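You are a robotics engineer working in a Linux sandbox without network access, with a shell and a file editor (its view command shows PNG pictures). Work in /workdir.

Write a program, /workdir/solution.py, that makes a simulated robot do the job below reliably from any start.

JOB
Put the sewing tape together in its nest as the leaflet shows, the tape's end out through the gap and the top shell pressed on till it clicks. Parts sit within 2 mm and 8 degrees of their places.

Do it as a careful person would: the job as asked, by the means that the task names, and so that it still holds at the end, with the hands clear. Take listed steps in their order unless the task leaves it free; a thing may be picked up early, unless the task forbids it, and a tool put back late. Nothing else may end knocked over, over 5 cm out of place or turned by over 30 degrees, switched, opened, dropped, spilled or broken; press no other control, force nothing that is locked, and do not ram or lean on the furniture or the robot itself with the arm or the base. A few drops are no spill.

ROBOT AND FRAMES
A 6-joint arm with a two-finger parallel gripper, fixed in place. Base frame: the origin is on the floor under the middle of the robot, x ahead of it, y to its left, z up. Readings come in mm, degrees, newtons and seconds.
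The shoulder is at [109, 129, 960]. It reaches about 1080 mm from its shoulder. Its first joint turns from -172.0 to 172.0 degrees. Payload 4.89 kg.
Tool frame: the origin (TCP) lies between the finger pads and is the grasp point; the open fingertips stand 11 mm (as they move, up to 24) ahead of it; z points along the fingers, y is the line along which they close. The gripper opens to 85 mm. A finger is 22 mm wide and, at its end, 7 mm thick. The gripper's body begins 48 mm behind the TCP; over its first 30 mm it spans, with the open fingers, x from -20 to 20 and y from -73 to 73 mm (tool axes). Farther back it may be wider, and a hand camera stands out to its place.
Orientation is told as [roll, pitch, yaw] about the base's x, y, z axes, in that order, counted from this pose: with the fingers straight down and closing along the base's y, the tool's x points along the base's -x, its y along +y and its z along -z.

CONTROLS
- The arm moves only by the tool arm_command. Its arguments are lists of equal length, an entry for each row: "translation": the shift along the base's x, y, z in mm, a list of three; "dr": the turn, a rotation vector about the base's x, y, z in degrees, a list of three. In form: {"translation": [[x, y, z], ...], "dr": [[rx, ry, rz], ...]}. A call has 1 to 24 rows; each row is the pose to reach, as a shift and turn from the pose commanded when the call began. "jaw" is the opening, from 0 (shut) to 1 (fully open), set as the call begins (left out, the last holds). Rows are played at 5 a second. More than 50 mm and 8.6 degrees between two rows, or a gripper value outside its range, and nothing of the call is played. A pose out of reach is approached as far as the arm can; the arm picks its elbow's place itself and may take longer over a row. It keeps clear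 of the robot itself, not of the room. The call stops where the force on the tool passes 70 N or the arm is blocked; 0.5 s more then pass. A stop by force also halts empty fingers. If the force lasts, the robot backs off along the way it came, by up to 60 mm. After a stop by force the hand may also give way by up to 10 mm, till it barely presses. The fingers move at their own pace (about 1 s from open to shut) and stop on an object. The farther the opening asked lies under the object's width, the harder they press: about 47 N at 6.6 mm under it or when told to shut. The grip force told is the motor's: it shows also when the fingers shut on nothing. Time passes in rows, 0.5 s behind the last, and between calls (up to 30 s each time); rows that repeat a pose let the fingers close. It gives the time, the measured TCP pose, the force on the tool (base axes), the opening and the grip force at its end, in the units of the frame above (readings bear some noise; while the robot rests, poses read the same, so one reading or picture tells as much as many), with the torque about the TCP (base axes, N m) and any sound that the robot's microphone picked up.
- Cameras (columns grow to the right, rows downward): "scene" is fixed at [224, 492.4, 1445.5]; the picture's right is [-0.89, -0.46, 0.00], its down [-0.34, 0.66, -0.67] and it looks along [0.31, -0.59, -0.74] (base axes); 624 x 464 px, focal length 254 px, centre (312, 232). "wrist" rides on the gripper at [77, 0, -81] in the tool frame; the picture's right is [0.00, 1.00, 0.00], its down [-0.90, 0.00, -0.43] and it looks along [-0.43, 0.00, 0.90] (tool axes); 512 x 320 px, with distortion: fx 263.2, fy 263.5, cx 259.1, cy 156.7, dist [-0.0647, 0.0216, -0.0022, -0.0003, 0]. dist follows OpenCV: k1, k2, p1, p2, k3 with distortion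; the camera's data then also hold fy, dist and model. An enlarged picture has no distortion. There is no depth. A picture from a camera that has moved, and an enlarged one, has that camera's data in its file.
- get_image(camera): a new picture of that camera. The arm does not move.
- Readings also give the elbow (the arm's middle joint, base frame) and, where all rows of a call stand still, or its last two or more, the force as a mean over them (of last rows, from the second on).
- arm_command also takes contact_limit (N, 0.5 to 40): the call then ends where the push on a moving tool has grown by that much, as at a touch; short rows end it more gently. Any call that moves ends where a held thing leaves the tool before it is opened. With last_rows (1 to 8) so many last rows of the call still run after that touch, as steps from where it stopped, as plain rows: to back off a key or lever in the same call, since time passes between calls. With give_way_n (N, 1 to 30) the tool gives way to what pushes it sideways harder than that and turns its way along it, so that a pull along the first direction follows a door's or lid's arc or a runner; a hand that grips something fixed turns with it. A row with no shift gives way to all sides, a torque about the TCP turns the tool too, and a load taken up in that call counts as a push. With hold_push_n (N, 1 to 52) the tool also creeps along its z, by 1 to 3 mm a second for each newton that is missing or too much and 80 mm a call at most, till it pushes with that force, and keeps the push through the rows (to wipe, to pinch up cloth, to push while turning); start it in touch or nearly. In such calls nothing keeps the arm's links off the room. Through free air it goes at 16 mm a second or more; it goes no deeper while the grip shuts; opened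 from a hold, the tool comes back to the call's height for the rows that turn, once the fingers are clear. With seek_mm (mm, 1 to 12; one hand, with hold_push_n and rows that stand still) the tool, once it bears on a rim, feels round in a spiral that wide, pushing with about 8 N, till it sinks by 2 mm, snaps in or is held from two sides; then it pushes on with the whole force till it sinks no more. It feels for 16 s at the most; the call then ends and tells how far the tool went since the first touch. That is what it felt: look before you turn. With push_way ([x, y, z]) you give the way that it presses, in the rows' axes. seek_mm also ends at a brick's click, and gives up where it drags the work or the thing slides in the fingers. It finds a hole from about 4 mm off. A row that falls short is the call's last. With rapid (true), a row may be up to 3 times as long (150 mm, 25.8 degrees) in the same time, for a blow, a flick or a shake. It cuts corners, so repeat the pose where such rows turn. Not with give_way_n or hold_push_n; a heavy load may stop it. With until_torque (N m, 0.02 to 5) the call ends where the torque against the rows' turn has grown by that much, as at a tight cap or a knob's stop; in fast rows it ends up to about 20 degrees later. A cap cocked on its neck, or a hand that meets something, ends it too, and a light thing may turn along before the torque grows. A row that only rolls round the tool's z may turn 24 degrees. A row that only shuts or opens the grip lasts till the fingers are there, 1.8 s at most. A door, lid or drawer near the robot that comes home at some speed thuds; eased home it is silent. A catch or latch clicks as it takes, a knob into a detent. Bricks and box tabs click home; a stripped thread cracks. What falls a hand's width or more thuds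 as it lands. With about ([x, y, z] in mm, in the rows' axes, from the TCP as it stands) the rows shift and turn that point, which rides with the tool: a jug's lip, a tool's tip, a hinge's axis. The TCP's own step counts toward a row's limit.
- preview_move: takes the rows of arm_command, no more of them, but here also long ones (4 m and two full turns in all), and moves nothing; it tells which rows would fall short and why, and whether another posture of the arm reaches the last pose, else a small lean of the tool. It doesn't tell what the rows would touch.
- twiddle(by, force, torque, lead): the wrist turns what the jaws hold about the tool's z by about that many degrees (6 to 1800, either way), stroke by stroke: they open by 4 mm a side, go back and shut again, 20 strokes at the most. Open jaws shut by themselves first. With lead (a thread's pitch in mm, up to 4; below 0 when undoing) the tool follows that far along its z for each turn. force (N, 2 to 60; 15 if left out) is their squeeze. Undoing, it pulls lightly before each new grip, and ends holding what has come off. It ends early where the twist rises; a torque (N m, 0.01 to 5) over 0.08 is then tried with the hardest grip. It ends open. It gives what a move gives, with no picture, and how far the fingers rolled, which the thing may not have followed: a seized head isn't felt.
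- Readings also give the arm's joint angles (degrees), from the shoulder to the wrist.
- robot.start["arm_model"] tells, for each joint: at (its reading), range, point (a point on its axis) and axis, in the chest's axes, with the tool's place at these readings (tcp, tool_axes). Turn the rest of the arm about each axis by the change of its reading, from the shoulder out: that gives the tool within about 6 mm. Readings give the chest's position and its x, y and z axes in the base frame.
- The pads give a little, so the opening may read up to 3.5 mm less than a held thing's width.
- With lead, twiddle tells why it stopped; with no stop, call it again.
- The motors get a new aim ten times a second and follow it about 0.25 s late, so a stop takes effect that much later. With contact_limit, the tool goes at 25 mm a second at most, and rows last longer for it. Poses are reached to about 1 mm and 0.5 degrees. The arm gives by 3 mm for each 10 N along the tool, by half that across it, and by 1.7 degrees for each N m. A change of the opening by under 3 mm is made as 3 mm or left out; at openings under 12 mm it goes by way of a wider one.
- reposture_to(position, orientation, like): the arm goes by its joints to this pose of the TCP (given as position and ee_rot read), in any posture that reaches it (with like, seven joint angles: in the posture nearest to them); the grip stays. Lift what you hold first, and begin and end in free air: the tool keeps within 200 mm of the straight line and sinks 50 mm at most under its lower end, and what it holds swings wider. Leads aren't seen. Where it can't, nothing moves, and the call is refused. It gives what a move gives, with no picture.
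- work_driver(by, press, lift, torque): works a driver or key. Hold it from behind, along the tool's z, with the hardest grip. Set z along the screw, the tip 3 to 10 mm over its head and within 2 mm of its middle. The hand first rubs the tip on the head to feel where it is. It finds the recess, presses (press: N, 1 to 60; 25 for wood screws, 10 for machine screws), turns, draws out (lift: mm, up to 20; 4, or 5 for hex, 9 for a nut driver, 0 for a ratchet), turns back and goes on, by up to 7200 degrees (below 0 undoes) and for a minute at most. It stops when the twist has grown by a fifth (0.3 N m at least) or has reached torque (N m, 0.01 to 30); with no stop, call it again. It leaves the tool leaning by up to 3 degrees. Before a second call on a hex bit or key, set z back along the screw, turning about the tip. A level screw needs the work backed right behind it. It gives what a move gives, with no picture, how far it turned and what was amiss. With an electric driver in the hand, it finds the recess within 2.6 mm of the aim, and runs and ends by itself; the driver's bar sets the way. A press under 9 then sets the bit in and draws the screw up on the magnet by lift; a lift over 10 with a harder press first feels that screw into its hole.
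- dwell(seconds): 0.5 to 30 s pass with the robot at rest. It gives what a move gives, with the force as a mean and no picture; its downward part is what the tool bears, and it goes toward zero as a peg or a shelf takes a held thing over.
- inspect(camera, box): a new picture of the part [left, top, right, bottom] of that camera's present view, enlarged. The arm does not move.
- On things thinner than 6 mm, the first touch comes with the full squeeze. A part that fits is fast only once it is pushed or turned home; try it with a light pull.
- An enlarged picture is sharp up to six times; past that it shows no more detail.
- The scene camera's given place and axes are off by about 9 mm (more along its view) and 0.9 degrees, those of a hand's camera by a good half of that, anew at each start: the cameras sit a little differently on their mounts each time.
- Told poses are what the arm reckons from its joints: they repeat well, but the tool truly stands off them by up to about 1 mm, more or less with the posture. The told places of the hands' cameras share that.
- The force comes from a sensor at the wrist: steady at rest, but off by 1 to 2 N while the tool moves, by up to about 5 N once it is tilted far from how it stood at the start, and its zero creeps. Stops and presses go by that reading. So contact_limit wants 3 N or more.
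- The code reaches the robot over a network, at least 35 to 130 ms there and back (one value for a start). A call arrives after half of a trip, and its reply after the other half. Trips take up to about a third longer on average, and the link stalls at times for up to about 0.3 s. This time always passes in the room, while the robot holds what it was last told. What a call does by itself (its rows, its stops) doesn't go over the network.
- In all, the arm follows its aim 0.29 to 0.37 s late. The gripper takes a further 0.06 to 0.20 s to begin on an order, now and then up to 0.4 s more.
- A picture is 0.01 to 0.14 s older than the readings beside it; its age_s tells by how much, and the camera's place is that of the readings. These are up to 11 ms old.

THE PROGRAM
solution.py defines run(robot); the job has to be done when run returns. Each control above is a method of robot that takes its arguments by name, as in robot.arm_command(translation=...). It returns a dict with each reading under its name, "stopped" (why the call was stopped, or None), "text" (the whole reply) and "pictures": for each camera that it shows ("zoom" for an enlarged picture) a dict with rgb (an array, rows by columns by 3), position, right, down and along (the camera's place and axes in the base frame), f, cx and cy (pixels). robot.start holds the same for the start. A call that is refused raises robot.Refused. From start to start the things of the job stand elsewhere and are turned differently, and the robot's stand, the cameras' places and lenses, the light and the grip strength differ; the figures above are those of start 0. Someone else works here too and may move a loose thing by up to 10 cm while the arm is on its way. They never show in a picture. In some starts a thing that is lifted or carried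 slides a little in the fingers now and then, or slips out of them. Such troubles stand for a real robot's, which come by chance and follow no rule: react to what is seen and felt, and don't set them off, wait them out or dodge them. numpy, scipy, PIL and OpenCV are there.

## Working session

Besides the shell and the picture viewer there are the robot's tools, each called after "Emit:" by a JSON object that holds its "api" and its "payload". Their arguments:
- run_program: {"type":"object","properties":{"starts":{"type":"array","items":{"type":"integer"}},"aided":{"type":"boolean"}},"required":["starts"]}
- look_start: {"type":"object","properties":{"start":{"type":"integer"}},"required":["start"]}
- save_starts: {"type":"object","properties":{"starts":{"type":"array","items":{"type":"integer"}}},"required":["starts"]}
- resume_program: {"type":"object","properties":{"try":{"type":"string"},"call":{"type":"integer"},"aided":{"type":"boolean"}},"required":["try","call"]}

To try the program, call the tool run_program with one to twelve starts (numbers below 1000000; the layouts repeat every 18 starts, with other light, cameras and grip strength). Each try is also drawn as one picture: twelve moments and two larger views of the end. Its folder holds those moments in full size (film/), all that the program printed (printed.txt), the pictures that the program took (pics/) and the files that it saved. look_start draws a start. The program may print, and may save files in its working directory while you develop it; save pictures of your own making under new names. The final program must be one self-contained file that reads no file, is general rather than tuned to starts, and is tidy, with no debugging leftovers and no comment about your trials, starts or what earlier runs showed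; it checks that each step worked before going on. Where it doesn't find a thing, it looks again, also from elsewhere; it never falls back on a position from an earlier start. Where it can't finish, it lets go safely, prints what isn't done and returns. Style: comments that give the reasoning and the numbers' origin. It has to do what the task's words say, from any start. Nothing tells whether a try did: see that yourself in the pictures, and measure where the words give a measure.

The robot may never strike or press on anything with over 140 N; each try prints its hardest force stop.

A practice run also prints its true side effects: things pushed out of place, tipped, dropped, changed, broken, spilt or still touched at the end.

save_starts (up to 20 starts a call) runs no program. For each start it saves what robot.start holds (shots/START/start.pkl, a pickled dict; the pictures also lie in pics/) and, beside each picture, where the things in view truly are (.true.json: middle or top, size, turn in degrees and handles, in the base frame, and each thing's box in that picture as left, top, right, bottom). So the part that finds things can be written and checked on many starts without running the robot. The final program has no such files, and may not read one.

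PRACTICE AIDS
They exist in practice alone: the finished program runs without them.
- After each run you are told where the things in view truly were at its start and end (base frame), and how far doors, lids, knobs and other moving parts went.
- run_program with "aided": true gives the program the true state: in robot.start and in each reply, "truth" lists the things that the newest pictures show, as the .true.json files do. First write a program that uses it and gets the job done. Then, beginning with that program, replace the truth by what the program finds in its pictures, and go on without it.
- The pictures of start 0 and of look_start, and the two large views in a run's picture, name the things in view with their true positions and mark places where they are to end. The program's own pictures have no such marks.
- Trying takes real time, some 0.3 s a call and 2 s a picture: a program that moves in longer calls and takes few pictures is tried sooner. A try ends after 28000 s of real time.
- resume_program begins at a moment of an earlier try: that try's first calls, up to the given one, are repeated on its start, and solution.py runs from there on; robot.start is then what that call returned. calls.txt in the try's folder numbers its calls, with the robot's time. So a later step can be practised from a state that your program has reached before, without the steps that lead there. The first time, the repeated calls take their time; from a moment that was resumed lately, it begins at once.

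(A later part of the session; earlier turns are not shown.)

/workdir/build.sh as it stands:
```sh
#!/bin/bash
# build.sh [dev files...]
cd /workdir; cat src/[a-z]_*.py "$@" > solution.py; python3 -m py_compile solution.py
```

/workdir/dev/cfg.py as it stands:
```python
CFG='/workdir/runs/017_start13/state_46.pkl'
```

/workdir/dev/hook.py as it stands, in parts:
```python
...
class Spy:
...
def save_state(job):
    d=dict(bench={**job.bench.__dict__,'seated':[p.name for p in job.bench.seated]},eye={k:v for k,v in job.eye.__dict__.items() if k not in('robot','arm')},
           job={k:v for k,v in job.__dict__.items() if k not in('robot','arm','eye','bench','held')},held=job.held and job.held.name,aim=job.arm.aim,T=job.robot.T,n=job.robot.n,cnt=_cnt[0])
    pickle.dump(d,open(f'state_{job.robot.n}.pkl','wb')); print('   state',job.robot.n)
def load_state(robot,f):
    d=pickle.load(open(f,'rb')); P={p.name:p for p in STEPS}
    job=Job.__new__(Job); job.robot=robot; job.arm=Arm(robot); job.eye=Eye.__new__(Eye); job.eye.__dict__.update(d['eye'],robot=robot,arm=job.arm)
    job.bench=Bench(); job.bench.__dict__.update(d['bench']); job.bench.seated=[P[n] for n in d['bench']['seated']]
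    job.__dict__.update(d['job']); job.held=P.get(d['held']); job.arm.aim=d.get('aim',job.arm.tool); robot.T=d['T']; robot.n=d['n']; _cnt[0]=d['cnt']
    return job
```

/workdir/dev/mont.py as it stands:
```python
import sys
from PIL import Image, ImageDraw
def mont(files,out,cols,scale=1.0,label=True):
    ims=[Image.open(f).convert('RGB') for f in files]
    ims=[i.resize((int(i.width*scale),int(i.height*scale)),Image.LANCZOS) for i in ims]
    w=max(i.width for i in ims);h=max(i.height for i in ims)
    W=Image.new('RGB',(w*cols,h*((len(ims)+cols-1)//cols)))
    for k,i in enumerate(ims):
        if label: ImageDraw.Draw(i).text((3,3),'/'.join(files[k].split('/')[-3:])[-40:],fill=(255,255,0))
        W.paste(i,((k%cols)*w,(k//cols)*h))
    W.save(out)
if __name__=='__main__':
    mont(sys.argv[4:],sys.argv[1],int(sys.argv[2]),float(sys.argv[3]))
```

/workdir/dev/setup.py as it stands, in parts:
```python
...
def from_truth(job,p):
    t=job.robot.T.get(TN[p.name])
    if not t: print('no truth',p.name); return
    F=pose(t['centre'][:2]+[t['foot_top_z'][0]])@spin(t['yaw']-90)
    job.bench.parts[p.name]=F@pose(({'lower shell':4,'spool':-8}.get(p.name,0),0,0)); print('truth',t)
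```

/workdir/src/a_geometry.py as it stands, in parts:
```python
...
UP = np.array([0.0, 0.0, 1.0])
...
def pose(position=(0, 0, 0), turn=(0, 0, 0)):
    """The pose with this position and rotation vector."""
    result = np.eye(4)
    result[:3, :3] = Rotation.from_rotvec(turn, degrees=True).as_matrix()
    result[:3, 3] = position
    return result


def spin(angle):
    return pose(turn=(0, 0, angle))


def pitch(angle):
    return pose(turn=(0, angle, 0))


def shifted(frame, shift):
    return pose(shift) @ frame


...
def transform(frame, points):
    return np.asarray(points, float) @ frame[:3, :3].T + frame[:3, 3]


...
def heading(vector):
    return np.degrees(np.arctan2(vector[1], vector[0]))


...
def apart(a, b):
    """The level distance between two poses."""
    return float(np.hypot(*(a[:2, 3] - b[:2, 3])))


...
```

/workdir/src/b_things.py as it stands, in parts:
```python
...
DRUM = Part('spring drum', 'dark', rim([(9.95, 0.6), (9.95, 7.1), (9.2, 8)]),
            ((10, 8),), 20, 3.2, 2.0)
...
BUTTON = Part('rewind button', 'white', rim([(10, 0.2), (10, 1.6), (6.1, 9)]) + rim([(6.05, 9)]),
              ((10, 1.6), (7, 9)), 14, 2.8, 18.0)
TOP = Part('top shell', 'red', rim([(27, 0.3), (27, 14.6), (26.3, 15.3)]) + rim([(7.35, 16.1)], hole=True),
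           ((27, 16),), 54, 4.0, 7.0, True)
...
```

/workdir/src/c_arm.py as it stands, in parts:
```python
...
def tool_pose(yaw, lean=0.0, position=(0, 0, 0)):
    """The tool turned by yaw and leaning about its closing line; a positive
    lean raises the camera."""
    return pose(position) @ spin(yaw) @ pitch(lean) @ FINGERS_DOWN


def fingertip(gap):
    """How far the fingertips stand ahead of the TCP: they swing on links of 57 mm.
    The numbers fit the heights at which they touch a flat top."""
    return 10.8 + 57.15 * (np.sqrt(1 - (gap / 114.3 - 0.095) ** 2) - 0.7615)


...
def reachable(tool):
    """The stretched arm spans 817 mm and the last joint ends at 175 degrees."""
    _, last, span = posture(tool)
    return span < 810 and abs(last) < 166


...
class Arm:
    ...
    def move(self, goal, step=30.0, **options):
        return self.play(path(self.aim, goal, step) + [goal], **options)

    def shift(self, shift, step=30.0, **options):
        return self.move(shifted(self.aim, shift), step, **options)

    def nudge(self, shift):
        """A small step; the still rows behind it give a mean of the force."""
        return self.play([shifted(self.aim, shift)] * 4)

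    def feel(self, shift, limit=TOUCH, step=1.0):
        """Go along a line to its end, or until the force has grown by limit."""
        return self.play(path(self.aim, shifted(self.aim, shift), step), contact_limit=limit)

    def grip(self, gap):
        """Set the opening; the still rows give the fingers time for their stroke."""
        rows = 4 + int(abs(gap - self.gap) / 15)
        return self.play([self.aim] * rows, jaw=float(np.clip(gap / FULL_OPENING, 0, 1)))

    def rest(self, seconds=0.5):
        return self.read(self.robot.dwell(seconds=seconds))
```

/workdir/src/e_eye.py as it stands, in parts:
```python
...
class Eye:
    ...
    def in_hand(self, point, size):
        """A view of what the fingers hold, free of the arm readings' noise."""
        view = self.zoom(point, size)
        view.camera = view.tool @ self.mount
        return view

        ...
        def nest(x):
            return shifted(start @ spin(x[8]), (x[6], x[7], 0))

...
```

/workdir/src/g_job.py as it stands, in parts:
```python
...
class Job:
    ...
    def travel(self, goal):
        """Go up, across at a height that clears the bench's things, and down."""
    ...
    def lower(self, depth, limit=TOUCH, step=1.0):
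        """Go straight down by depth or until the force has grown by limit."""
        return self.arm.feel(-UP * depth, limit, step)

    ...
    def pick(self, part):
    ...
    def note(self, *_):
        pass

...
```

View /tmp/m.png

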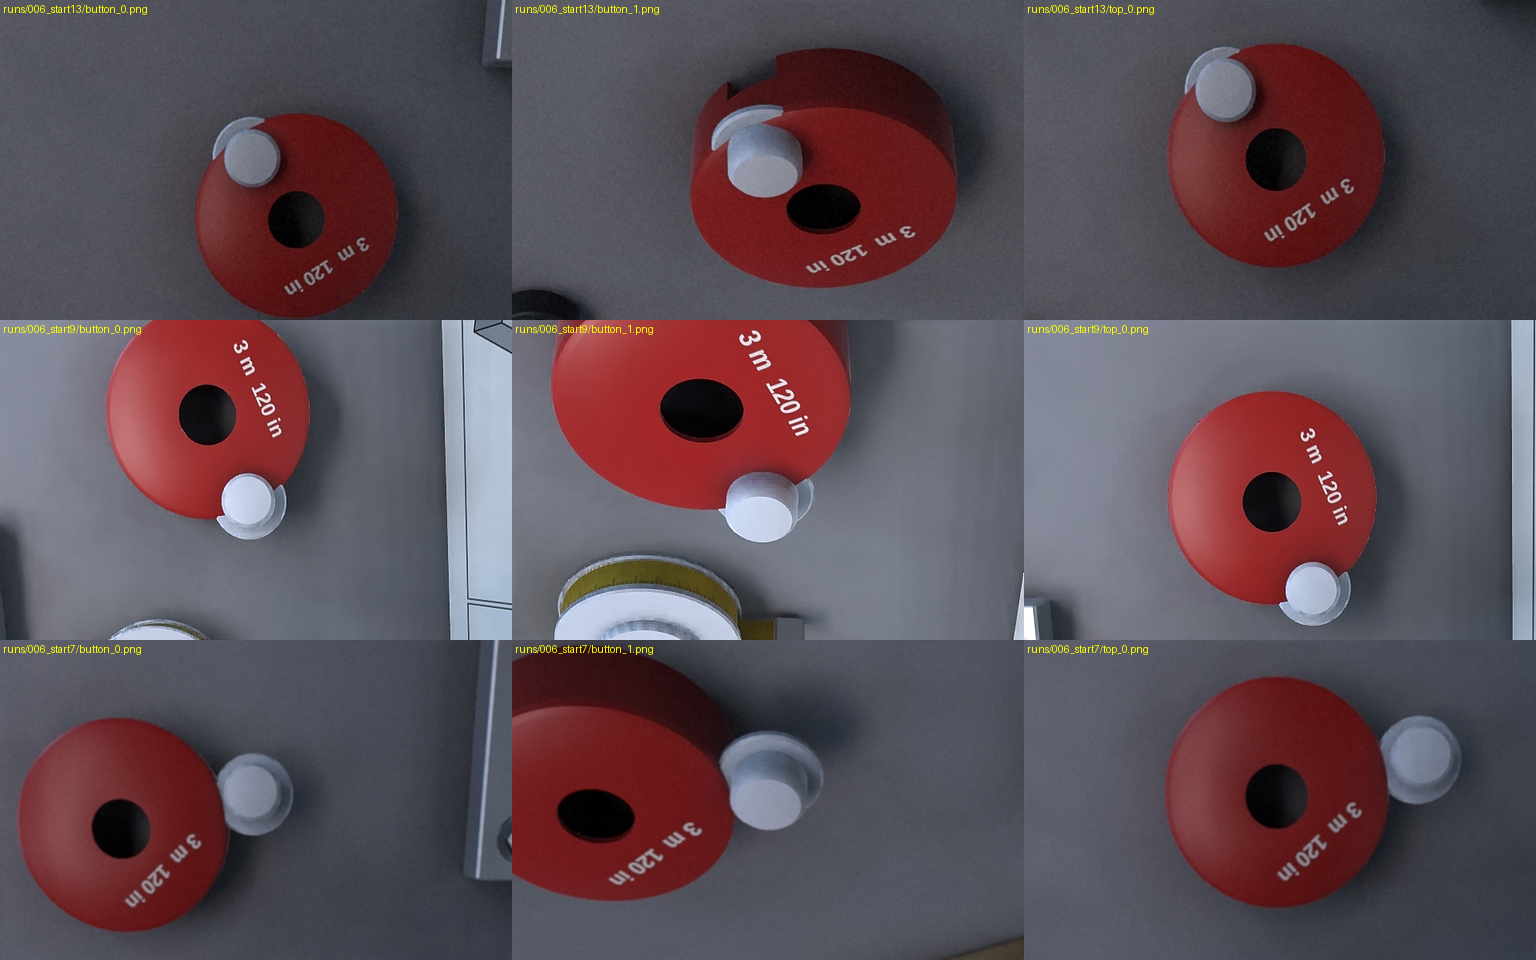

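```bash
cd /workdir && cat dev/probe6.py dev/probe7.py; for r in 020 021 022 023; do echo == $r; cat runs/${r}_start13/printed.txt | cut -c1-220 | grep -v '^\[' | head -50; done; ls runs/017_start9 runs/017_start3 | head -40
```

```text
def run(robot):
    robot=Spy(robot); x=robot.start['position'][0]
    job=load_state(robot,CFG); arm=job.arm; b=job.bench
    F=b.parts[BUTTON.name]; T=b.parts[TOP.name]; h=heading(F[:3,3]-T[:3,3])
    arm.grip(22)
    c=F[:3,3]+(0.3,0,0); c[2]=747.0+fingertip(14)
    yaw=h if reachable(tool_pose(h,0,c)) else h+180
    job.travel(tool_pose(yaw,0,c+UP*12)); job.lower(12); arm.grip(10); print(arm.gap,arm.squeeze,arm.force)
    def tr(tag):
        v=job.eye.in_hand(arm.tool[:3,3]-UP*28,80); job.note(tag,BUTTON,F,0,v); print(tag,arm.force,arm.gap,arm.squeeze,robot.T['top tape shell'])
    tr('grip')
    if MODE=='up':
        for k in range(3): print(arm.feel(UP*4,8)); tr('up')
        arm.feel(direction(h)*30,8); tr('out')
    else:
        for k in range(3): print(arm.feel(direction(h)*8,8)); tr('out')
        arm.feel(UP*10,8); tr('up')
def run(robot):
    robot=Spy(robot)
    job=load_state(robot,CFG); arm=job.arm; b=job.bench
    F=b.parts[BUTTON.name]; T=b.parts[TOP.name]; h=heading(F[:3,3]-T[:3,3]); r=apart(F,T)
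    def tr(tag):
        v=job.eye.in_hand(arm.tool[:3,3]-UP*28,80); job.note(tag,BUTTON,F,0,v); t=robot.T['top tape shell']; print(tag,arm.force,arm.gap,arm.squeeze,t['centre'],t['tilt'],t['foot_top_z'])
    arm.grip(22)
    c=F[:3,3]+(0.3,0,0); c[2]=746.0+fingertip(14)
    yaw=h+90 if reachable(tool_pose(h+90,0,c)) else h-90
    job.travel(tool_pose(yaw,0,c+UP*12)); job.lower(14); print(arm.tool[:3,3]-c); arm.nudge(UP*.5); arm.grip(9); print(arm.gap,arm.squeeze,arm.force)
    tr('grip'); z=arm.aim[2,3]
    arm.feel(UP*25,8); tr('up')
    goal=tool_pose(yaw+wrap(90-h),0,(b.nest[0,3],b.nest[1,3]-51-27+r-5,z+25)); print(reachable(goal))
    arm.move(goal,10); job.lower(24); tr('at')
    arm.feel((0,12,0),4)
    for k in range(30):
        s=arm.nudge((0,1.5,0)); print(arm.tool[:3,3]-goal[:3,3],arm.force,arm.gap,arm.squeeze,s)
        if k%5==4: tr('pull')
        if abs(arm.force[1])>50 or arm.tool[1,3]>b.nest[1,3]-51+12: break
    arm.feel(UP*15,10); tr('end')
== 020
14.0 29.2 [-0.4  0.2  0.8]
grip [-0.2 -0.5  0.4] 14.0 29.4 [756.0, 170.0, 739.0] 2 [730.0, 747.0]
True
at [ 0.5 -0.8 -0.8] 14.0 28.9 [674.0, 182.0, 741.0] 2 [732.0, 749.0]
pull [ -0.2 -12.    2. ] 14.0 29.2 [675.0, 193.0, 745.0] 10 [733.0, 758.0]
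pull [ 0.2 -0.8  0. ] 6.5 0.0 [677.0, 193.0, 738.0] 0 [730.0, 746.0]
pull [ 0.2 -0.3 -0.3] 6.5 0.0 [677.0, 193.0, 738.0] 0 [730.0, 746.0]
pull [ 0.  -0.3 -0.1] 6.5 0.1 [677.0, 193.0, 738.0] 0 [730.0, 746.0]
end [ 0.1 -0.6 -0.7] 6.5 0.2 [677.0, 193.0, 738.0] 0 [730.0, 746.0]
== 021
p [-3.  -0.9 13.5] 0.0 38.0 [756.0, 170.0, 738.0] 0 [730.0, 746.0]
p [-4.6 -1.6 25.5] 0.0 38.9 [756.0, 170.0, 738.0] 0 [730.0, 746.0]
p [-10.9  -1.4  37.4] 0.0 38.7 [756.0, 170.0, 738.0] 0 [730.0, 746.0]
end [ 0.6 -0.7 -0.3] 0.0 39.3 [756.0, 171.0, 738.0] 0 [730.0, 746.0]
== 022
14.0 32.0 [-0.7 -0.4  2.4]
grip [-0.5 -0.5  2.6] 14.0 31.9 [757.0, 170.0, 738.0] 0 [730.0, 746.0]
up [ 0.  -0.4 -1.5] 14.0 31.8 [757.0, 171.0, 762.0] 0 [754.0, 770.0]
False
at [0.1 0.8 0.4] 14.0 31.5 [658.0, 184.0, 738.0] 1 [730.0, 746.0]
pull [-0.8 -0.9  3.3] 14.0 31.5 [656.0, 192.0, 738.0] 1 [730.0, 747.0]
pull [  1.6 -12.8   7.4] 13.2 30.6 [661.0, 193.0, 742.0] 9 [730.0, 754.0]
pull [-1.4 -0.3  3.3] 10.0 0.0 [662.0, 192.0, 744.0] 13 [730.0, 758.0]
end [-0.1  0.  -0.3] 10.0 0.0 [662.0, 193.0, 738.0] 0 [730.0, 746.0]
== 023
56 56.7 0.1 [ 0.1 -0.3 -0.2]
53 56.7 12.3 [0.8 0.  0.1]
50 56.7 29.5 [ 0.  -0.3  2.8]
47 56.7 47.6 [ 0.3 -0.6  0. ]
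40 56.7 47.9 [ 0.3 -0.5 -0.2]
0 56.7 47.8 [ 0.5 -0.3  0.2]
sq [ 0.1 -0.1 -0.1] 56.7 47.7 [756.0, 170.0, 738.0] 0 [730.0, 746.0] r 20.0
56.7
open [ 0.3 -0.1 -0.2] 65.6 0.0 [756.0, 170.0, 738.0] 0 [730.0, 746.0] r 20.0
53 55.1 6.1 [-0.3 -0.1 -0.7] [-0.11  0.61  0.37]
50 55.6 19.7 [-0.7 -0.5  0.1] [ 0.09 -0.5  -0.05]
47 55.9 48.3 [-0.9 -0.5 -0.1] [ 0.3  -0.34 -0.02]
tilt [-0.8 -0.7 -0.4] 55.9 48.3 [757.0, 170.0, 740.0] 0 [732.0, 748.0] r 20.808652046684813
44 56.4 48.6 [-0.4 -0.7 -0.3] [ 0.43 -0.24  0.07]
41 56.4 48.7 [-0.7 -0.7 -0.7] [-0.06  0.03  0.1 ]
38 56.4 49.1 [-0.6 -0.6 -0.7] [-0.06  0.03  0.1 ]
tilt [-0.2 -1.  -0.4] 56.4 48.6 [757.0, 170.0, 740.0] 0 [732.0, 748.0] r 21.633307652783937
35 56.4 48.7 [-0.4 -0.3 -0.4] [0.04 0.13 0.  ]
32 56.4 48.5 [ 0.  -0.1 -0.5] [0.04 0.13 0.  ]
29 56.4 48.5 [-0.3 -0.4 -0.5] [0.04 0.13 0.  ]
tilt [-0.4 -0.4 -0.4] 56.4 49.1 [757.0, 170.0, 740.0] 1 [731.0, 748.0] r 21.633307652783937
end [ 0.5 -0.4 -1.6] 59.9 0.1 [756.0, 169.0, 738.0] 0 [730.0, 746.0] r 21.633307652783937
runs/017_start3:
calls.txt
film
film.png
log.txt
n001_wedge.jpg
n001_wedge.pkl
n002_wedge.jpg
n002_wedge.pkl
n003_wedge.jpg
n003_wedge.pkl
n004_wedge.jpg
n004_wedge.pkl
n005_wedge.jpg
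n005_wedge.pkl
pics
printed.txt
solution.py
state_31.pkl
state_47.pkl

runs/017_start9:
calls.txt
film
film.png
log.txt
pics
printed.txt
solution.py
```

```bash
cd /workdir && cat > dev/probe9.py <<'E'
def run(robot):
    robot=Spy(robot)
    job=load_state(robot,CFG); arm=job.arm; b=job.bench
    F=b.parts[BUTTON.name]; T=b.parts[TOP.name]; h=heading(F[:3,3]-T[:3,3]); r=apart(F,T)
    def tr(tag):
        v=job.eye.in_hand(np.r_[arm.tool[:2,3],745],80); job.note(tag,BUTTON,F,0,v); t=robot.T['top tape shell']; u=robot.T['rewind button']; print(tag,arm.force,arm.gap,arm.squeeze,t['centre'],t['tilt'],t['foot_top_z'],u['centre'],u['tilt'],'r',np.hypot(*(np.array(t['centre'])-u['centre'])[:2]))
    arm.grip(62)
    c=T[:3,3]+(.5,0,0); c[2]=734.0+fingertip(54)
    yaw=h
    print(h,reachable(tool_pose(yaw,0,c)))
    job.travel(tool_pose(yaw,0,c+UP*25)); job.lower(25); arm.grip(50); print(arm.gap,arm.squeeze)
    z=arm.aim[2,3]; arm.shift(UP*25,5)
    goal=tool_pose(90,0,(b.nest[0,3],b.nest[1,3]-51-27-3,z+25)); print(reachable(goal))
    arm.move(goal,10); job.lower(24.5); arm.feel((0,6,0),3,.5); arm.nudge((0,-0.5,0)); c=arm.tool[:3,3].copy(); print(c); arm.grip(60); arm.shift(UP*30); tr('at')
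    arm.grip(0)
    arm.move(tool_pose(90,0,(c[0],c[1]+r-7-11-2.5,752+fingertip(0)))); job.lower(10); print(arm.tool[:3,3],arm.force); arm.nudge(-UP*2); save_state(job)
    y0=arm.tool[1,3]
    for k in range(40):
        dz=np.clip((arm.force[2]-(6+0.25*abs(arm.force[1])))*.25,-1,1)
        s=arm.nudge((0,1.2,dz)); print(arm.tool[:3,3]-(c[0],y0,0),arm.force,s)
        if k%5==4: tr('push')
        if abs(arm.force[1])>60 or arm.tool[1,3]>y0+24: break
    tr('max'); arm.shift((0,-abs(arm.force[1])*.15,0)); arm.shift(UP*25); tr('end')
E
./build.sh dev/hook.py dev/cfg.py dev/probe9.py
```

```text
(no output)
```

Emit:
{"api": "resume_program", "payload": {"try": "017_start13", "call": 46, "aided": true}}

```text
start 13: the program ran to its end; ended at 174 s after 64 calls; force stops 0; side effects: none; picture: runs/024_start13/film.png
truly, at the start (base frame, mm): lower tape shell middle [687.0, 371.0, 740.0], turned 32.0 degrees; spring drum middle [813.0, 102.0, 734.0], turned 86.0 degrees; tape spool middle [458.0, 270.0, 737.0], turned -2.0 degrees; button spring middle [613.0, 255.0, 745.0], turned 147.0 degrees; rewind button middle [740.0, 158.0, 747.0], turned -96.0 degrees; top tape shell middle [755.0, 170.0, 738.0], turned -56.0 degrees; small parts board middle [835.0, 326.0, 741.0], turned -36.0 degrees
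truly, at the end (base frame, mm): lower tape shell middle [687.0, 371.0, 740.0], turned 32.0 degrees; spring drum middle [813.0, 102.0, 734.0], turned 86.0 degrees; tape spool middle [458.0, 270.0, 737.0], turned -2.0 degrees; brake ring middle [872.0, 334.0, 751.0], turned -36.0 degrees; rewind button middle [664.0, 216.0, 748.0], turned 132.0 degrees; top tape shell middle [663.0, 191.0, 738.0], turned 177.0 degrees; small parts board middle [835.0, 326.0, 741.0], turned -36.0 degrees; sewing tape leaflet middle [668.0, 549.0, 863.0], turned -7.0 degrees; press ram middle [1077.0, 327.0, 797.0], turned 0.0 degrees; return spring middle [1105.0, 205.0, 755.0], turned 0.0 degrees; tooling rack middle [1105.0, 265.0, 752.0], turned 0.0 degrees
5   6.6 769.6] [ 1.  -5.6  6.4] None
[  0.6   7.  769.6] [-0.5 -9.2  9.1] None
[  0.7   7.1 769.8] [ -0.8 -11.7   7.5] None
[  0.7   7.2 769.8] [ -1.5 -12.3   9.3] None
[80] #8 push rewind button foot [740. 158. 742.] yaw 174.0 slant 0.0 share 0.00 ('| true', [661.0, 216.0, 747.0], [742.0, 753.0], 132.0, 3)
push [ -1.3 -12.    9.6] 0.0 39.1 [661.0, 193.0, 738.0] 0 [730.0, 746.0] [661.0, 216.0, 747.0] 3 r 23.0
[  0.7   7.6 769.8] [ -0.2 -15.2   9.2] None
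[  0.6   7.8 769.8] [ -1.2 -17.3   9.4] None
[  0.7   8.1 769.9] [ -1.6 -20.4  10.4] None
[  0.7   8.3 770. ] [ -0.4 -23.6  10.1] None
[  0.6   8.6 770.2] [ -3.2 -27.   13.8] None
[87] #9 push rewind button foot [740. 158. 742.] yaw 174.0 slant 0.0 share 0.00 ('| true', [662.0, 217.0, 747.0], [742.0, 753.0], 131.0, 5)
push [ -2.3 -26.7  13. ] 0.0 38.6 [661.0, 193.0, 739.0] 3 [730.0, 748.0] [662.0, 217.0, 747.0] 5 r 24.020824298928627
[  1.    8.9 770.3] [ -2.9 -29.7  12.9] None
[  1.1   9.  770.3] [ -1.7 -30.8  14.1] None
[  1.2   9.1 770.4] [ -1.2 -33.9  14.2] None
[  1.2   9.3 770.5] [ -1.1 -36.6  14.2] None
[  1.5   9.5 770.6] [ -2.  -39.3  14.8] None
[94] #10 push rewind button foot [740. 158. 742.] yaw 174.0 slant 0.0 share 0.00 ('| true', [663.0, 217.0, 747.0], [742.0, 753.0], 129.0, 5)
push [  0.3 -40.3  13.7] 0.0 38.8 [662.0, 193.0, 740.0] 4 [730.0, 750.0] [663.0, 217.0, 747.0] 5 r 24.020824298928627
[  1.9   9.8 770.7] [ -1.3 -43.1  16.3] None
[  2.   10.  770.8] [ -0.4 -46.5  16.3] None
[  2.2  10.2 770.8] [ -1.5 -48.9  16.5] None
[  2.4  10.5 771. ] [ -1.2 -52.9  18.9] None
[  2.7  10.9 771.2] [ -1.6 -55.   18.6] None
[101] #11 push rewind button foot [740. 158. 742.] yaw 174.0 slant 0.0 share 0.00 ('| true', [664.0, 218.0, 747.0], [742.0, 753.0], 130.0, 5)
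push [ -0.9 -54.5  18.6] 0.0 39.1 [663.0, 193.0, 741.0] 7 [730.0, 752.0] [664.0, 218.0, 747.0] 5 r 25.019992006393608
[  2.8  11.4 771.6] [ -0.3 -56.3  20.3] None
[  3.3  12.1 772.2] [ -0.6 -57.4  21.1] None
[  3.5  12.5 772.3] [  0.4 -60.9  20.6] None
[106] #12 max rewind button foot [740. 158. 742.] yaw 174.0 slant 0.0 share 0.00 ('| true', [664.0, 219.0, 748.0], [741.0, 754.0], 132.0, 7)
max [  0.4 -60.4  20.3] 0.0 39.0 [664.0, 193.0, 743.0] 10 [730.0, 755.0] [664.0, 219.0, 748.0] 7 r 26.0
[110] #13 end rewind button foot [740. 158. 742.] yaw 174.0 slant 0.0 share 0.00 ('| true', [664.0, 216.0, 748.0], [742.0, 753.0], 132.0, 3)
end [ 0.3  0.1 -0.7] 0.0 36.1 [663.0, 191.0, 738.0] 0 [730.0, 746.0] [664.0, 216.0, 748.0] 3 r 25.019992006393608
```

```bash
cd /workdir && grep -v '^\[[0-9]*\] #' runs/024_start13/printed.txt | head -24; python3 dev/mont.py /tmp/m.png 3 0.66 runs/024_start13/n0*.jpg; ls runs/024_start13
```

```text
-141.34019174590992 True
54.0 23.7
True
[660.8 192.2 754.6]
at [ 0.2  0.1 -1.1] 59.9 0.1 [661.0, 193.0, 738.0] 0 [730.0, 746.0] [661.0, 214.0, 748.0] 5 r 21.0
[661.  190.7 769.6] [ 0.4 -0.6  0.9]
   state 66
[  0.4   0.1 769.5] [-1.6 -3.   5.5] None
[  0.4   1.4 769.6] [-0.7 -3.2  4.9] None
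[  0.3   2.2 769.8] [-1.2 -4.6  6.5] None
[  0.5   2.8 769.5] [-0.9 -4.9  6.7] None
[  0.9   5.  769.8] [-0.2 -3.8  6.1] None
push [-0.1 -3.8  6.2] 0.0 39.1 [661.0, 193.0, 738.0] 0 [730.0, 746.0] [661.0, 215.0, 748.0] 6 r 22.0
[  1.    5.8 769.6] [-0.8 -5.2  7. ] None
[  0.5   6.6 769.6] [ 1.  -5.6  6.4] None
[  0.6   7.  769.6] [-0.5 -9.2  9.1] None
[  0.7   7.1 769.8] [ -0.8 -11.7   7.5] None
[  0.7   7.2 769.8] [ -1.5 -12.3   9.3] None
push [ -1.3 -12.    9.6] 0.0 39.1 [661.0, 193.0, 738.0] 0 [730.0, 746.0] [661.0, 216.0, 747.0] 3 r 23.0
[  0.7   7.6 769.8] [ -0.2 -15.2   9.2] None
[  0.6   7.8 769.8] [ -1.2 -17.3   9.4] None
[  0.7   8.1 769.9] [ -1.6 -20.4  10.4] None
[  0.7   8.3 770. ] [ -0.4 -23.6  10.1] None
[  0.6   8.6 770.2] [ -3.2 -27.   13.8] None
calls.txt
film
film.png
log.txt
n006_at.jpg
n006_at.pkl
n007_push.jpg
n007_push.pkl
n008_push.jpg
n008_push.pkl
n009_push.jpg
n009_push.pkl
n010_push.jpg
n010_push.pkl
n011_push.jpg
n011_push.pkl
n012_max.jpg
n012_max.pkl
n013_end.jpg
n013_end.pkl
pics
printed.txt
solution.py
state_66.pkl
```

View /tmp/m.png

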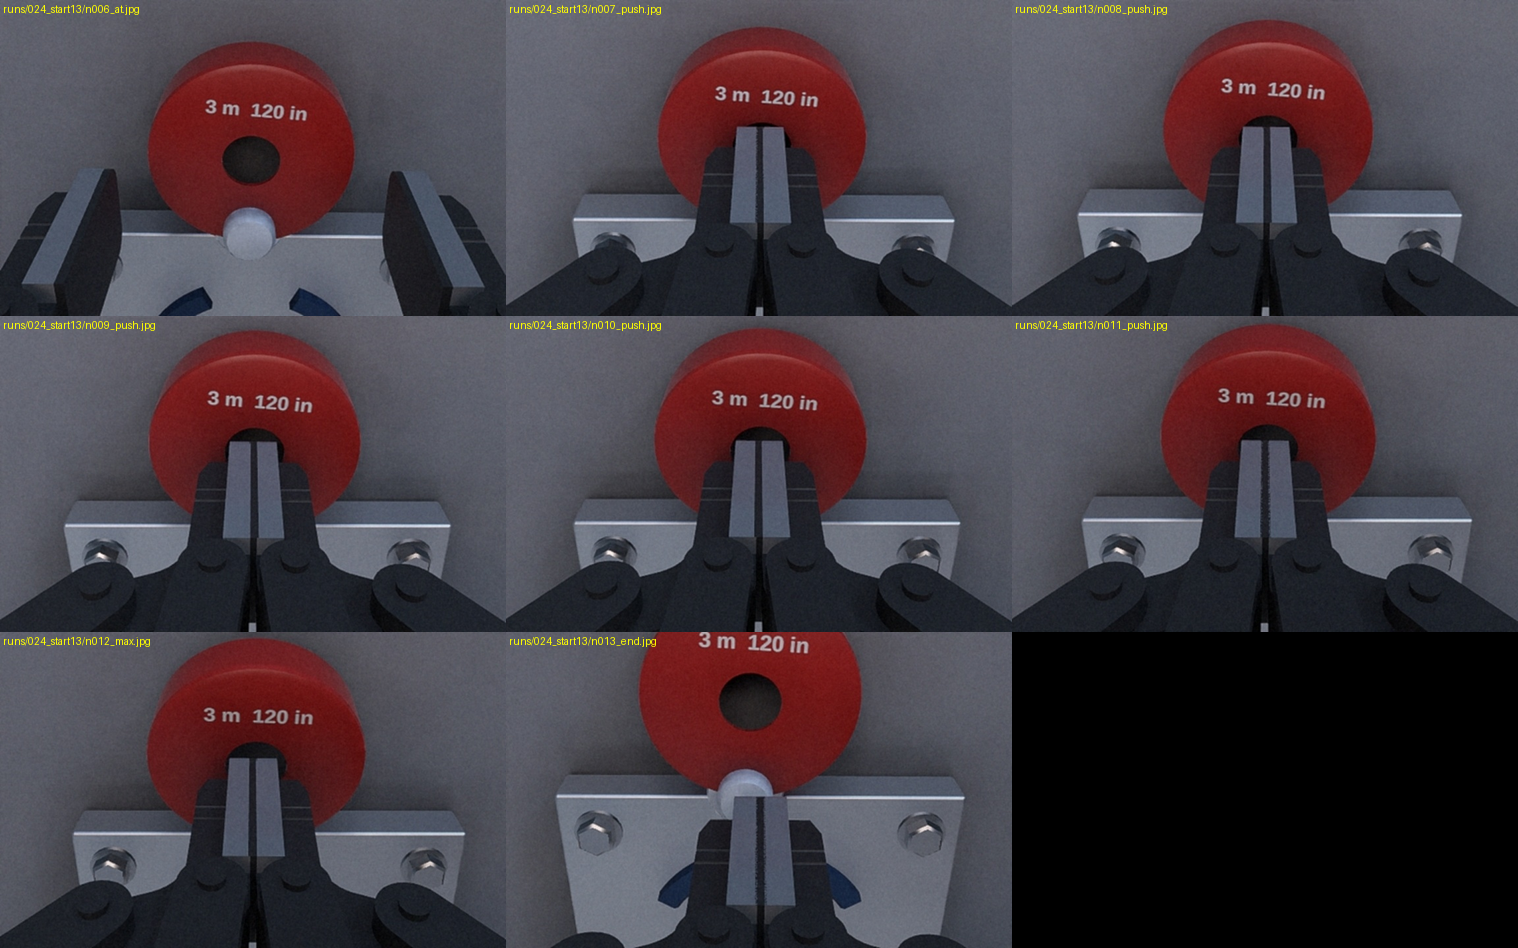

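```bash
cd /workdir && echo "CFG='/workdir/runs/024_start13/state_66.pkl'" > dev/cfg.py && cat > dev/probe10.py <<'E'
def run(robot):
    robot=Spy(robot)
    job=load_state(robot,CFG); arm=job.arm; b=job.bench
    F=b.parts[BUTTON.name]
    def tr(tag):
        v=job.eye.in_hand(np.r_[arm.tool[:2,3],745],80); t=robot.T['top tape shell']; u=robot.T['rewind button']; print(tag,arm.tool[:3,3]-c,arm.force,t['centre'],t['tilt'],t['foot_top_z'],u['centre'],u['tilt'],u['yaw'],'r %.1f'%np.hypot(*(np.array(t['centre'])-u['centre'])[:2])); return v
    c=arm.tool[:3,3].copy()
    def push(goal,wig=0):
        for k in range(30):
            fy=-arm.force[1]
            dz=np.clip((arm.force[2]-(4+0.42*abs(fy)))*.25,-2,2)
            s=arm.nudge((0,np.clip((goal-fy)*.25,-3,3),dz))
            if s: print(s)
            if abs(-arm.force[1]-goal)<2.5 or arm.tool[1,3]>c[1]+24: break
    for cyc in range(3):
        push(59); tr('max'); arm.rest(10); tr('held')
        for x in (5,-10,10,-5):
            arm.shift((x,0,0),1.0); push(57); tr('side')
        push(8); job.note('low',BUTTON,F,0,tr('low'))
        if arm.tool[1,3]>c[1]+22: break
    arm.shift((0,-2,25)); job.note('low',BUTTON,F,0,tr('end'))
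E
./build.sh dev/hook.py dev/cfg.py dev/probe10.py
```

```text
(no output)
```

Emit:
{"api": "resume_program", "payload": {"try": "024_start13", "call": 66, "aided": true}}

```text
start 13: the program ran to its end; ended at 306 s after 119 calls; force stops 0; side effects: none; picture: runs/025_start13/film.png
truly, at the start (base frame, mm): lower tape shell middle [687.0, 371.0, 740.0], turned 32.0 degrees; spring drum middle [813.0, 102.0, 734.0], turned 86.0 degrees; tape spool middle [458.0, 270.0, 737.0], turned -2.0 degrees; button spring middle [613.0, 255.0, 745.0], turned 147.0 degrees; rewind button middle [740.0, 158.0, 747.0], turned -96.0 degrees; top tape shell middle [755.0, 170.0, 738.0], turned -56.0 degrees; small parts board middle [835.0, 326.0, 741.0], turned -36.0 degrees
truly, at the end (base frame, mm): lower tape shell middle [687.0, 371.0, 740.0], turned 32.0 degrees; spring drum middle [813.0, 102.0, 734.0], turned 86.0 degrees; tape spool middle [458.0, 270.0, 737.0], turned -2.0 degrees; brake ring middle [872.0, 334.0, 751.0], turned -36.0 degrees; rewind button middle [664.0, 218.0, 748.0], turned 139.0 degrees; top tape shell middle [661.0, 192.0, 738.0], turned 175.0 degrees; small parts board middle [835.0, 326.0, 741.0], turned -36.0 degrees; sewing tape leaflet middle [668.0, 549.0, 863.0], turned -7.0 degrees; press ram middle [1077.0, 327.0, 797.0], turned 0.0 degrees; return spring middle [1105.0, 205.0, 755.0], turned 0.0 degrees
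 193.0, 740.0] 5 [729.0, 751.0] [666.0, 219.0, 747.0] 5 137.0 r 26.0
low [ 3.  10.  -0.4] [ 4.9 -8.7 10.1] [663.0, 193.0, 738.0] 0 [730.0, 746.0] [665.0, 219.0, 748.0] 3 136.0 r 26.1
[107] #7 low rewind button foot [740. 158. 742.] yaw 174.0 slant 0.0 share 0.00 ('| true', [665.0, 219.0, 748.0], [742.0, 753.0], 136.0, 3)
max [ 4.1 13.   2. ] [  1.6 -57.   24.9] [664.0, 193.0, 741.0] 8 [729.0, 753.0] [665.0, 220.0, 747.0] 5 142.0 r 27.0
held [ 4.2 13.1  2. ] [  2.  -56.8  24.4] [664.0, 193.0, 741.0] 7 [730.0, 753.0] [665.0, 220.0, 747.0] 5 142.0 r 27.0
side [ 5.7 13.2  1.9] [ -6.7 -56.6  27.1] [666.0, 193.0, 741.0] 7 [730.0, 752.0] [667.0, 220.0, 747.0] 5 143.0 r 27.0
side [ 2.7 13.4  2.2] [ 13.5 -55.7  23.6] [664.0, 193.0, 742.0] 8 [729.0, 755.0] [665.0, 220.0, 748.0] 6 141.0 r 27.0
side [ 5.7 13.1  1.9] [ -8.5 -58.   29.7] [667.0, 193.0, 741.0] 7 [730.0, 752.0] [666.0, 220.0, 747.0] 5 145.0 r 27.0
side [ 4.8 13.3  1.8] [  2.3 -57.7  26.6] [666.0, 193.0, 741.0] 7 [730.0, 753.0] [666.0, 220.0, 747.0] 5 144.0 r 27.0
low [ 2.3 10.5 -0.2] [ 4.9 -8.2 10.7] [663.0, 193.0, 738.0] 0 [730.0, 746.0] [664.0, 219.0, 747.0] 2 143.0 r 26.0
[145] #8 low rewind button foot [740. 158. 742.] yaw 174.0 slant 0.0 share 0.00 ('| true', [664.0, 219.0, 747.0], [742.0, 753.0], 143.0, 2)
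max [ 3.1 13.2  1.6] [ -0.6 -57.4  23. ] [664.0, 193.0, 741.0] 7 [730.0, 752.0] [665.0, 220.0, 747.0] 4 143.0 r 27.0
held [ 3.8 13.2  1.5] [  0.5 -57.3  22.9] [665.0, 193.0, 741.0] 7 [730.0, 752.0] [665.0, 220.0, 747.0] 4 142.0 r 27.0
side [ 5.9 13.3  1.7] [ -7.5 -58.7  26.9] [667.0, 193.0, 741.0] 7 [730.0, 752.0] [667.0, 220.0, 747.0] 4 144.0 r 27.0
side [ 3.2 13.2  1.8] [ 12.  -58.   25.2] [665.0, 193.0, 741.0] 7 [729.0, 753.0] [665.0, 220.0, 747.0] 5 142.0 r 27.0
side [ 5.6 13.1  1.4] [ -8.4 -58.6  29.2] [666.0, 193.0, 741.0] 7 [730.0, 752.0] [667.0, 220.0, 747.0] 4 144.0 r 27.0
side [ 5.1 13.1  1.4] [  2.9 -57.6  28.2] [666.0, 193.0, 741.0] 7 [729.0, 752.0] [667.0, 220.0, 747.0] 4 143.0 r 27.0
low [ 2.3 10.7 -0.2] [ 4.2 -9.3 10.3] [663.0, 193.0, 738.0] 0 [730.0, 746.0] [665.0, 219.0, 747.0] 2 141.0 r 26.1
[182] #9 low rewind button foot [740. 158. 742.] yaw 174.0 slant 0.0 share 0.00 ('| true', [665.0, 219.0, 747.0], [742.0, 753.0], 141.0, 2)
end [-0.5 12.7 20.5] [-0.3 -0.2 -1.3] [661.0, 192.0, 738.0] 0 [730.0, 746.0] [664.0, 218.0, 748.0] 3 139.0 r 26.2
[185] #10 low rewind button foot [740. 158. 742.] yaw 174.0 slant 0.0 share 0.00 ('| true', [664.0, 218.0, 748.0], [742.0, 753.0], 139.0, 3)
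```

```bash
cd /workdir && grep -v '^\[[0-9]*\] #' runs/025_start13/printed.txt | head -14 | cut -c1-200
```

```text
max [2.  9.6 1.1] [ -5.8 -56.9  24. ] [663.0, 193.0, 740.0] 5 [730.0, 750.0] [663.0, 217.0, 747.0] 3 134.0 r 24.0
held [ 3.6 10.6  1.1] [ -0.8 -53.2  22.7] [664.0, 193.0, 740.0] 5 [730.0, 751.0] [664.0, 218.0, 747.0] 3 137.0 r 25.0
side [ 6.1 11.2  1.1] [ -6.8 -56.2  26.6] [667.0, 193.0, 740.0] 6 [730.0, 751.0] [666.0, 218.0, 747.0] 3 139.0 r 25.0
side [ 3.1 11.8  1.3] [ 12.  -56.   25.8] [664.0, 193.0, 740.0] 5 [730.0, 750.0] [665.0, 219.0, 747.0] 5 136.0 r 26.0
side [ 5.2 11.9  1.1] [ -8.9 -57.1  29.9] [665.0, 193.0, 740.0] 5 [729.0, 751.0] [666.0, 219.0, 747.0] 5 137.0 r 26.0
side [ 5.  11.9  1.2] [  4.7 -55.5  26. ] [665.0, 193.0, 740.0] 5 [729.0, 751.0] [666.0, 219.0, 747.0] 5 137.0 r 26.0
low [ 3.  10.  -0.4] [ 4.9 -8.7 10.1] [663.0, 193.0, 738.0] 0 [730.0, 746.0] [665.0, 219.0, 748.0] 3 136.0 r 26.1
max [ 4.1 13.   2. ] [  1.6 -57.   24.9] [664.0, 193.0, 741.0] 8 [729.0, 753.0] [665.0, 220.0, 747.0] 5 142.0 r 27.0
held [ 4.2 13.1  2. ] [  2.  -56.8  24.4] [664.0, 193.0, 741.0] 7 [730.0, 753.0] [665.0, 220.0, 747.0] 5 142.0 r 27.0
side [ 5.7 13.2  1.9] [ -6.7 -56.6  27.1] [666.0, 193.0, 741.0] 7 [730.0, 752.0] [667.0, 220.0, 747.0] 5 143.0 r 27.0
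side [ 2.7 13.4  2.2] [ 13.5 -55.7  23.6] [664.0, 193.0, 742.0] 8 [729.0, 755.0] [665.0, 220.0, 748.0] 6 141.0 r 27.0
side [ 5.7 13.1  1.9] [ -8.5 -58.   29.7] [667.0, 193.0, 741.0] 7 [730.0, 752.0] [666.0, 220.0, 747.0] 5 145.0 r 27.0
side [ 4.8 13.3  1.8] [  2.3 -57.7  26.6] [666.0, 193.0, 741.0] 7 [730.0, 753.0] [666.0, 220.0, 747.0] 5 144.0 r 27.0
low [ 2.3 10.5 -0.2] [ 4.9 -8.2 10.7] [663.0, 193.0, 738.0] 0 [730.0, 746.0] [664.0, 219.0, 747.0] 2 143.0 r 26.0
```

```bash
cd /workdir && tail -2 runs/025_start13/calls.txt; cat > dev/probe11.py <<'E'
def run(robot):
    robot=Spy(robot)
    job=load_state(robot,CFG); arm=job.arm; b=job.bench; arm.aim=arm.tool
    F=b.parts[BUTTON.name]
    def tr(tag):
        v=job.eye.in_hand(np.r_[arm.tool[:2,3],745],80); t=robot.T['top tape shell']; u=robot.T['rewind button']; print(tag,arm.tool[:3,3],arm.force,t['centre'],t['tilt'],t['foot_top_z'],u['centre'],u['tilt'],u['yaw'],'r %.1f'%np.hypot(*(np.array(t['centre'])-u['centre'])[:2])); job.note(tag,BUTTON,F,0,v)
    tr('s'); from_truth(job,TOP); from_truth(job,BUTTON)
    job.pick(DRUM)
    spot=b.nest[:3,3]+(-24,-41,0)
    goal=tool_pose(0,0,(0,0,0)); goal=shifted(goal,spot-(goal@job.hold)[:3,3]); job.travel(shifted(goal,UP*8)); job.lower(10); print(arm.tool[:3,3]-goal[:3,3]); arm.grip(25); job.held=None; arm.shift(UP*30)
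    F=b.parts[BUTTON.name]; T=b.parts[TOP.name]; h=heading(F[:3,3]-T[:3,3]); r=apart(F,T)
    arm.grip(62); c=T[:3,3].copy(); c[2]=736+fingertip(54)
    job.travel(tool_pose(h,0,c+UP*25)); job.lower(25); arm.grip(50); arm.shift(UP*25,5)
    S=pose((spot[0],spot[1]-10-27.3,730+8.3))@spin(90)@pose((27,0,0))@pitch(-8.5)@pose((-27,0,0))
    goal=S@tool_pose(0,0,(0,0,6+fingertip(54)))
    arm.move(shifted(goal,UP*12),10); job.lower(14); print(arm.tool[:3,3]-goal[:3,3]); tr('placed'); arm.grip(60); arm.shift(UP*30); tr('rel')
    arm.grip(0); p=transform(S,(r-7-1.5-7.3,0,16))
    arm.move(tool_pose(0,0,p+UP*(fingertip(0)+12))); job.lower(14); save_state(job)
    for k in range(30):
        z=arm.tool[2,3]; s=arm.nudge((-arm.force[0]*-.1,-arm.force[1]*-.1,-1.2)); print(arm.tool[:3,3],arm.force,s,arm.heard)
        if k%4==3: tr('press')
        if arm.force[2]>62 or arm.tool[2,3]<746.5+fingertip(0): break
    tr('max'); arm.shift(UP*35,4); tr('end')
E
./build.sh dev/hook.py dev/cfg.py dev/setup.py dev/probe11.py
```

```text
184 306.2 s dwell
185 306.3 s inspect
```

Emit:
{"api": "resume_program", "payload": {"try": "025_start13", "call": 185, "aided": true}}

```text
start 13: the program ran to its end; ended at 392 s after 49 calls; force stops 0; side effects: none; picture: runs/026_start13/film.png
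truly, at the start (base frame, mm): lower tape shell middle [687.0, 371.0, 740.0], turned 32.0 degrees; spring drum middle [813.0, 102.0, 734.0], turned 86.0 degrees; tape spool middle [458.0, 270.0, 737.0], turned -2.0 degrees; button spring middle [613.0, 255.0, 745.0], turned 147.0 degrees; rewind button middle [740.0, 158.0, 747.0], turned -96.0 degrees; top tape shell middle [755.0, 170.0, 738.0], turned -56.0 degrees; small parts board middle [835.0, 326.0, 741.0], turned -36.0 degrees
truly, at the end (base frame, mm): lower tape shell middle [687.0, 371.0, 740.0], turned 32.0 degrees; spring drum middle [637.0, 232.0, 746.0], turned -3.0 degrees; tape spool middle [458.0, 270.0, 737.0], turned -2.0 degrees; button spring middle [625.0, 300.0, 745.0], turned 151.0 degrees; rewind button middle [634.0, 213.0, 748.0], turned 147.0 degrees; top tape shell middle [635.0, 182.0, 738.0], turned -178.0 degrees; small parts board middle [835.0, 326.0, 741.0], turned -36.0 degrees; sewing tape leaflet middle [668.0, 549.0, 863.0], turned -7.0 degrees
 748.0], [742.0, 753.0], 139.0, 3)
truth {'name': 'top tape shell', 'centre': [661.0, 192.0, 738.0], 'size': [54.0, 54.0, 16.0], 'yaw': 175.0, 'tilt': 0, 'foot_top_z': [730.0, 746.0]}
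truth {'name': 'rewind button', 'centre': [664.0, 218.0, 748.0], 'size': [19.0, 20.0, 9.0], 'yaw': 139.0, 'tilt': 3, 'foot_top_z': [742.0, 753.0]}
[72] #8 sight spring drum foot [812.8  101.76 730.96] yaw -4.0 slant 0.0 share 0.99 ('| true', [813.0, 102.0, 734.0], [730.0, 738.0], 86.0, 0)
[75] #9 second spring drum foot [813.18 101.74 729.77] yaw -4.0 slant 2.9 share 0.85 ('| true', [813.0, 102.0, 734.0], [730.0, 738.0], 86.0, 0)
[78]   gripped 20.0 22.7 [0.1 0.  0.8]
[79]   lifted 20.0 23.4 [ 0.  -0.1 -0.4]
[81] #10 hold spring drum foot [813.38 102.13 753.89] yaw -4.0 slant 2.8 share 1.00 ('| true', [813.0, 102.0, 758.0], [754.0, 762.0], 86.0, 0)
[81]   hold change [-0.19 -0.14 -0.03] [-0.1  -0.08  0.  ]
[0.47 0.2  0.31]
[-0.4   0.22 -0.82]
placed [636.  187.5 759.4] [0.1 0.9 2.7] [636.0, 189.0, 741.0] 7 [730.0, 753.0] [635.0, 216.0, 755.0] 13 147.0 r 27.0
[95] #11 placed rewind button foot [664. 218. 742.] yaw 49.0 slant 0.0 share 0.00 ('| true', [635.0, 216.0, 755.0], [748.0, 763.0], 147.0, 13)
rel [635.8 187.4 788.1] [ 0.6 -0.2 -0.9] [635.0, 180.0, 738.0] 0 [730.0, 746.0] [634.0, 209.0, 748.0] 5 146.0 r 29.0
[99] #12 rel rewind button foot [664. 218. 742.] yaw 49.0 slant 0.0 share 0.00 ('| true', [634.0, 209.0, 748.0], [742.0, 754.0], 146.0, 5)
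   state 102
[636.4 199.  774.6] [ 0.  -0.4  0.3] None 
[636.5 199.1 772.9] [ 0.1 -0.5  0.8] None 
[636.3 199.  772. ] [ 0.3 -0.1  0.2] None 
[636.3 198.9 771. ] [ 0.5 -0.2  0.2] None 
press [636.3 198.9 771. ] [ 0.1 -0.3  0.7] [635.0, 182.0, 738.0] 0 [730.0, 746.0] [633.0, 212.0, 748.0] 5 147.0 r 30.1
[108] #13 press rewind button foot [664. 218. 742.] yaw 49.0 slant 0.0 share 0.00 ('| true', [633.0, 212.0, 748.0], [742.0, 754.0], 147.0, 5)
[636.3 198.9 770.7] [-0.6 -0.2  3.3] None 
[636.5 199.1 770.6] [-0.8 -0.3  4.8] None 
max [636.5 199.1 770.6] [-0.6 -0.1  4.7] [635.0, 182.0, 738.0] 0 [730.0, 746.0] [634.0, 213.0, 748.0] 5 147.0 r 31.0
[112] #14 max rewind button foot [664. 218. 742.] yaw 49.0 slant 0.0 share 0.00 ('| true', [634.0, 213.0, 748.0], [743.0, 754.0], 147.0, 5)
end [636.5 198.9 803.3] [ 0.9  0.3 -1.3] [635.0, 182.0, 738.0] 0 [730.0, 746.0] [634.0, 213.0, 748.0] 5 147.0 r 31.0
[115] #15 end rewind button foot [664. 218. 742.] yaw 49.0 slant 0.0 share 0.00 ('| true', [634.0, 213.0, 748.0], [742.0, 754.0], 147.0, 5)
```

```bash
cd /workdir && grep -v '^\[[0-9]*\] #' runs/026_start13/printed.txt | head -24 | cut -c1-200; python3 dev/mont.py /tmp/m.png 3 0.6 $(ls runs/026_start13/n0*.jpg | tail -9)
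```

```text
s [660.5 203.6 790.1] [ 0.  -0.5 -1. ] [661.0, 192.0, 738.0] 0 [730.0, 746.0] [664.0, 218.0, 748.0] 3 139.0 r 26.2
truth {'name': 'top tape shell', 'centre': [661.0, 192.0, 738.0], 'size': [54.0, 54.0, 16.0], 'yaw': 175.0, 'tilt': 0, 'foot_top_z': [730.0, 746.0]}
truth {'name': 'rewind button', 'centre': [664.0, 218.0, 748.0], 'size': [19.0, 20.0, 9.0], 'yaw': 139.0, 'tilt': 3, 'foot_top_z': [742.0, 753.0]}
[78]   gripped 20.0 22.7 [0.1 0.  0.8]
[79]   lifted 20.0 23.4 [ 0.  -0.1 -0.4]
[81]   hold change [-0.19 -0.14 -0.03] [-0.1  -0.08  0.  ]
[0.47 0.2  0.31]
[-0.4   0.22 -0.82]
placed [636.  187.5 759.4] [0.1 0.9 2.7] [636.0, 189.0, 741.0] 7 [730.0, 753.0] [635.0, 216.0, 755.0] 13 147.0 r 27.0
rel [635.8 187.4 788.1] [ 0.6 -0.2 -0.9] [635.0, 180.0, 738.0] 0 [730.0, 746.0] [634.0, 209.0, 748.0] 5 146.0 r 29.0
   state 102
[636.4 199.  774.6] [ 0.  -0.4  0.3] None 
[636.5 199.1 772.9] [ 0.1 -0.5  0.8] None 
[636.3 199.  772. ] [ 0.3 -0.1  0.2] None 
[636.3 198.9 771. ] [ 0.5 -0.2  0.2] None 
press [636.3 198.9 771. ] [ 0.1 -0.3  0.7] [635.0, 182.0, 738.0] 0 [730.0, 746.0] [633.0, 212.0, 748.0] 5 147.0 r 30.1
[636.3 198.9 770.7] [-0.6 -0.2  3.3] None 
[636.5 199.1 770.6] [-0.8 -0.3  4.8] None 
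max [636.5 199.1 770.6] [-0.6 -0.1  4.7] [635.0, 182.0, 738.0] 0 [730.0, 746.0] [634.0, 213.0, 748.0] 5 147.0 r 31.0
end [636.5 198.9 803.3] [ 0.9  0.3 -1.3] [635.0, 182.0, 738.0] 0 [730.0, 746.0] [634.0, 213.0, 748.0] 5 147.0 r 31.0
```

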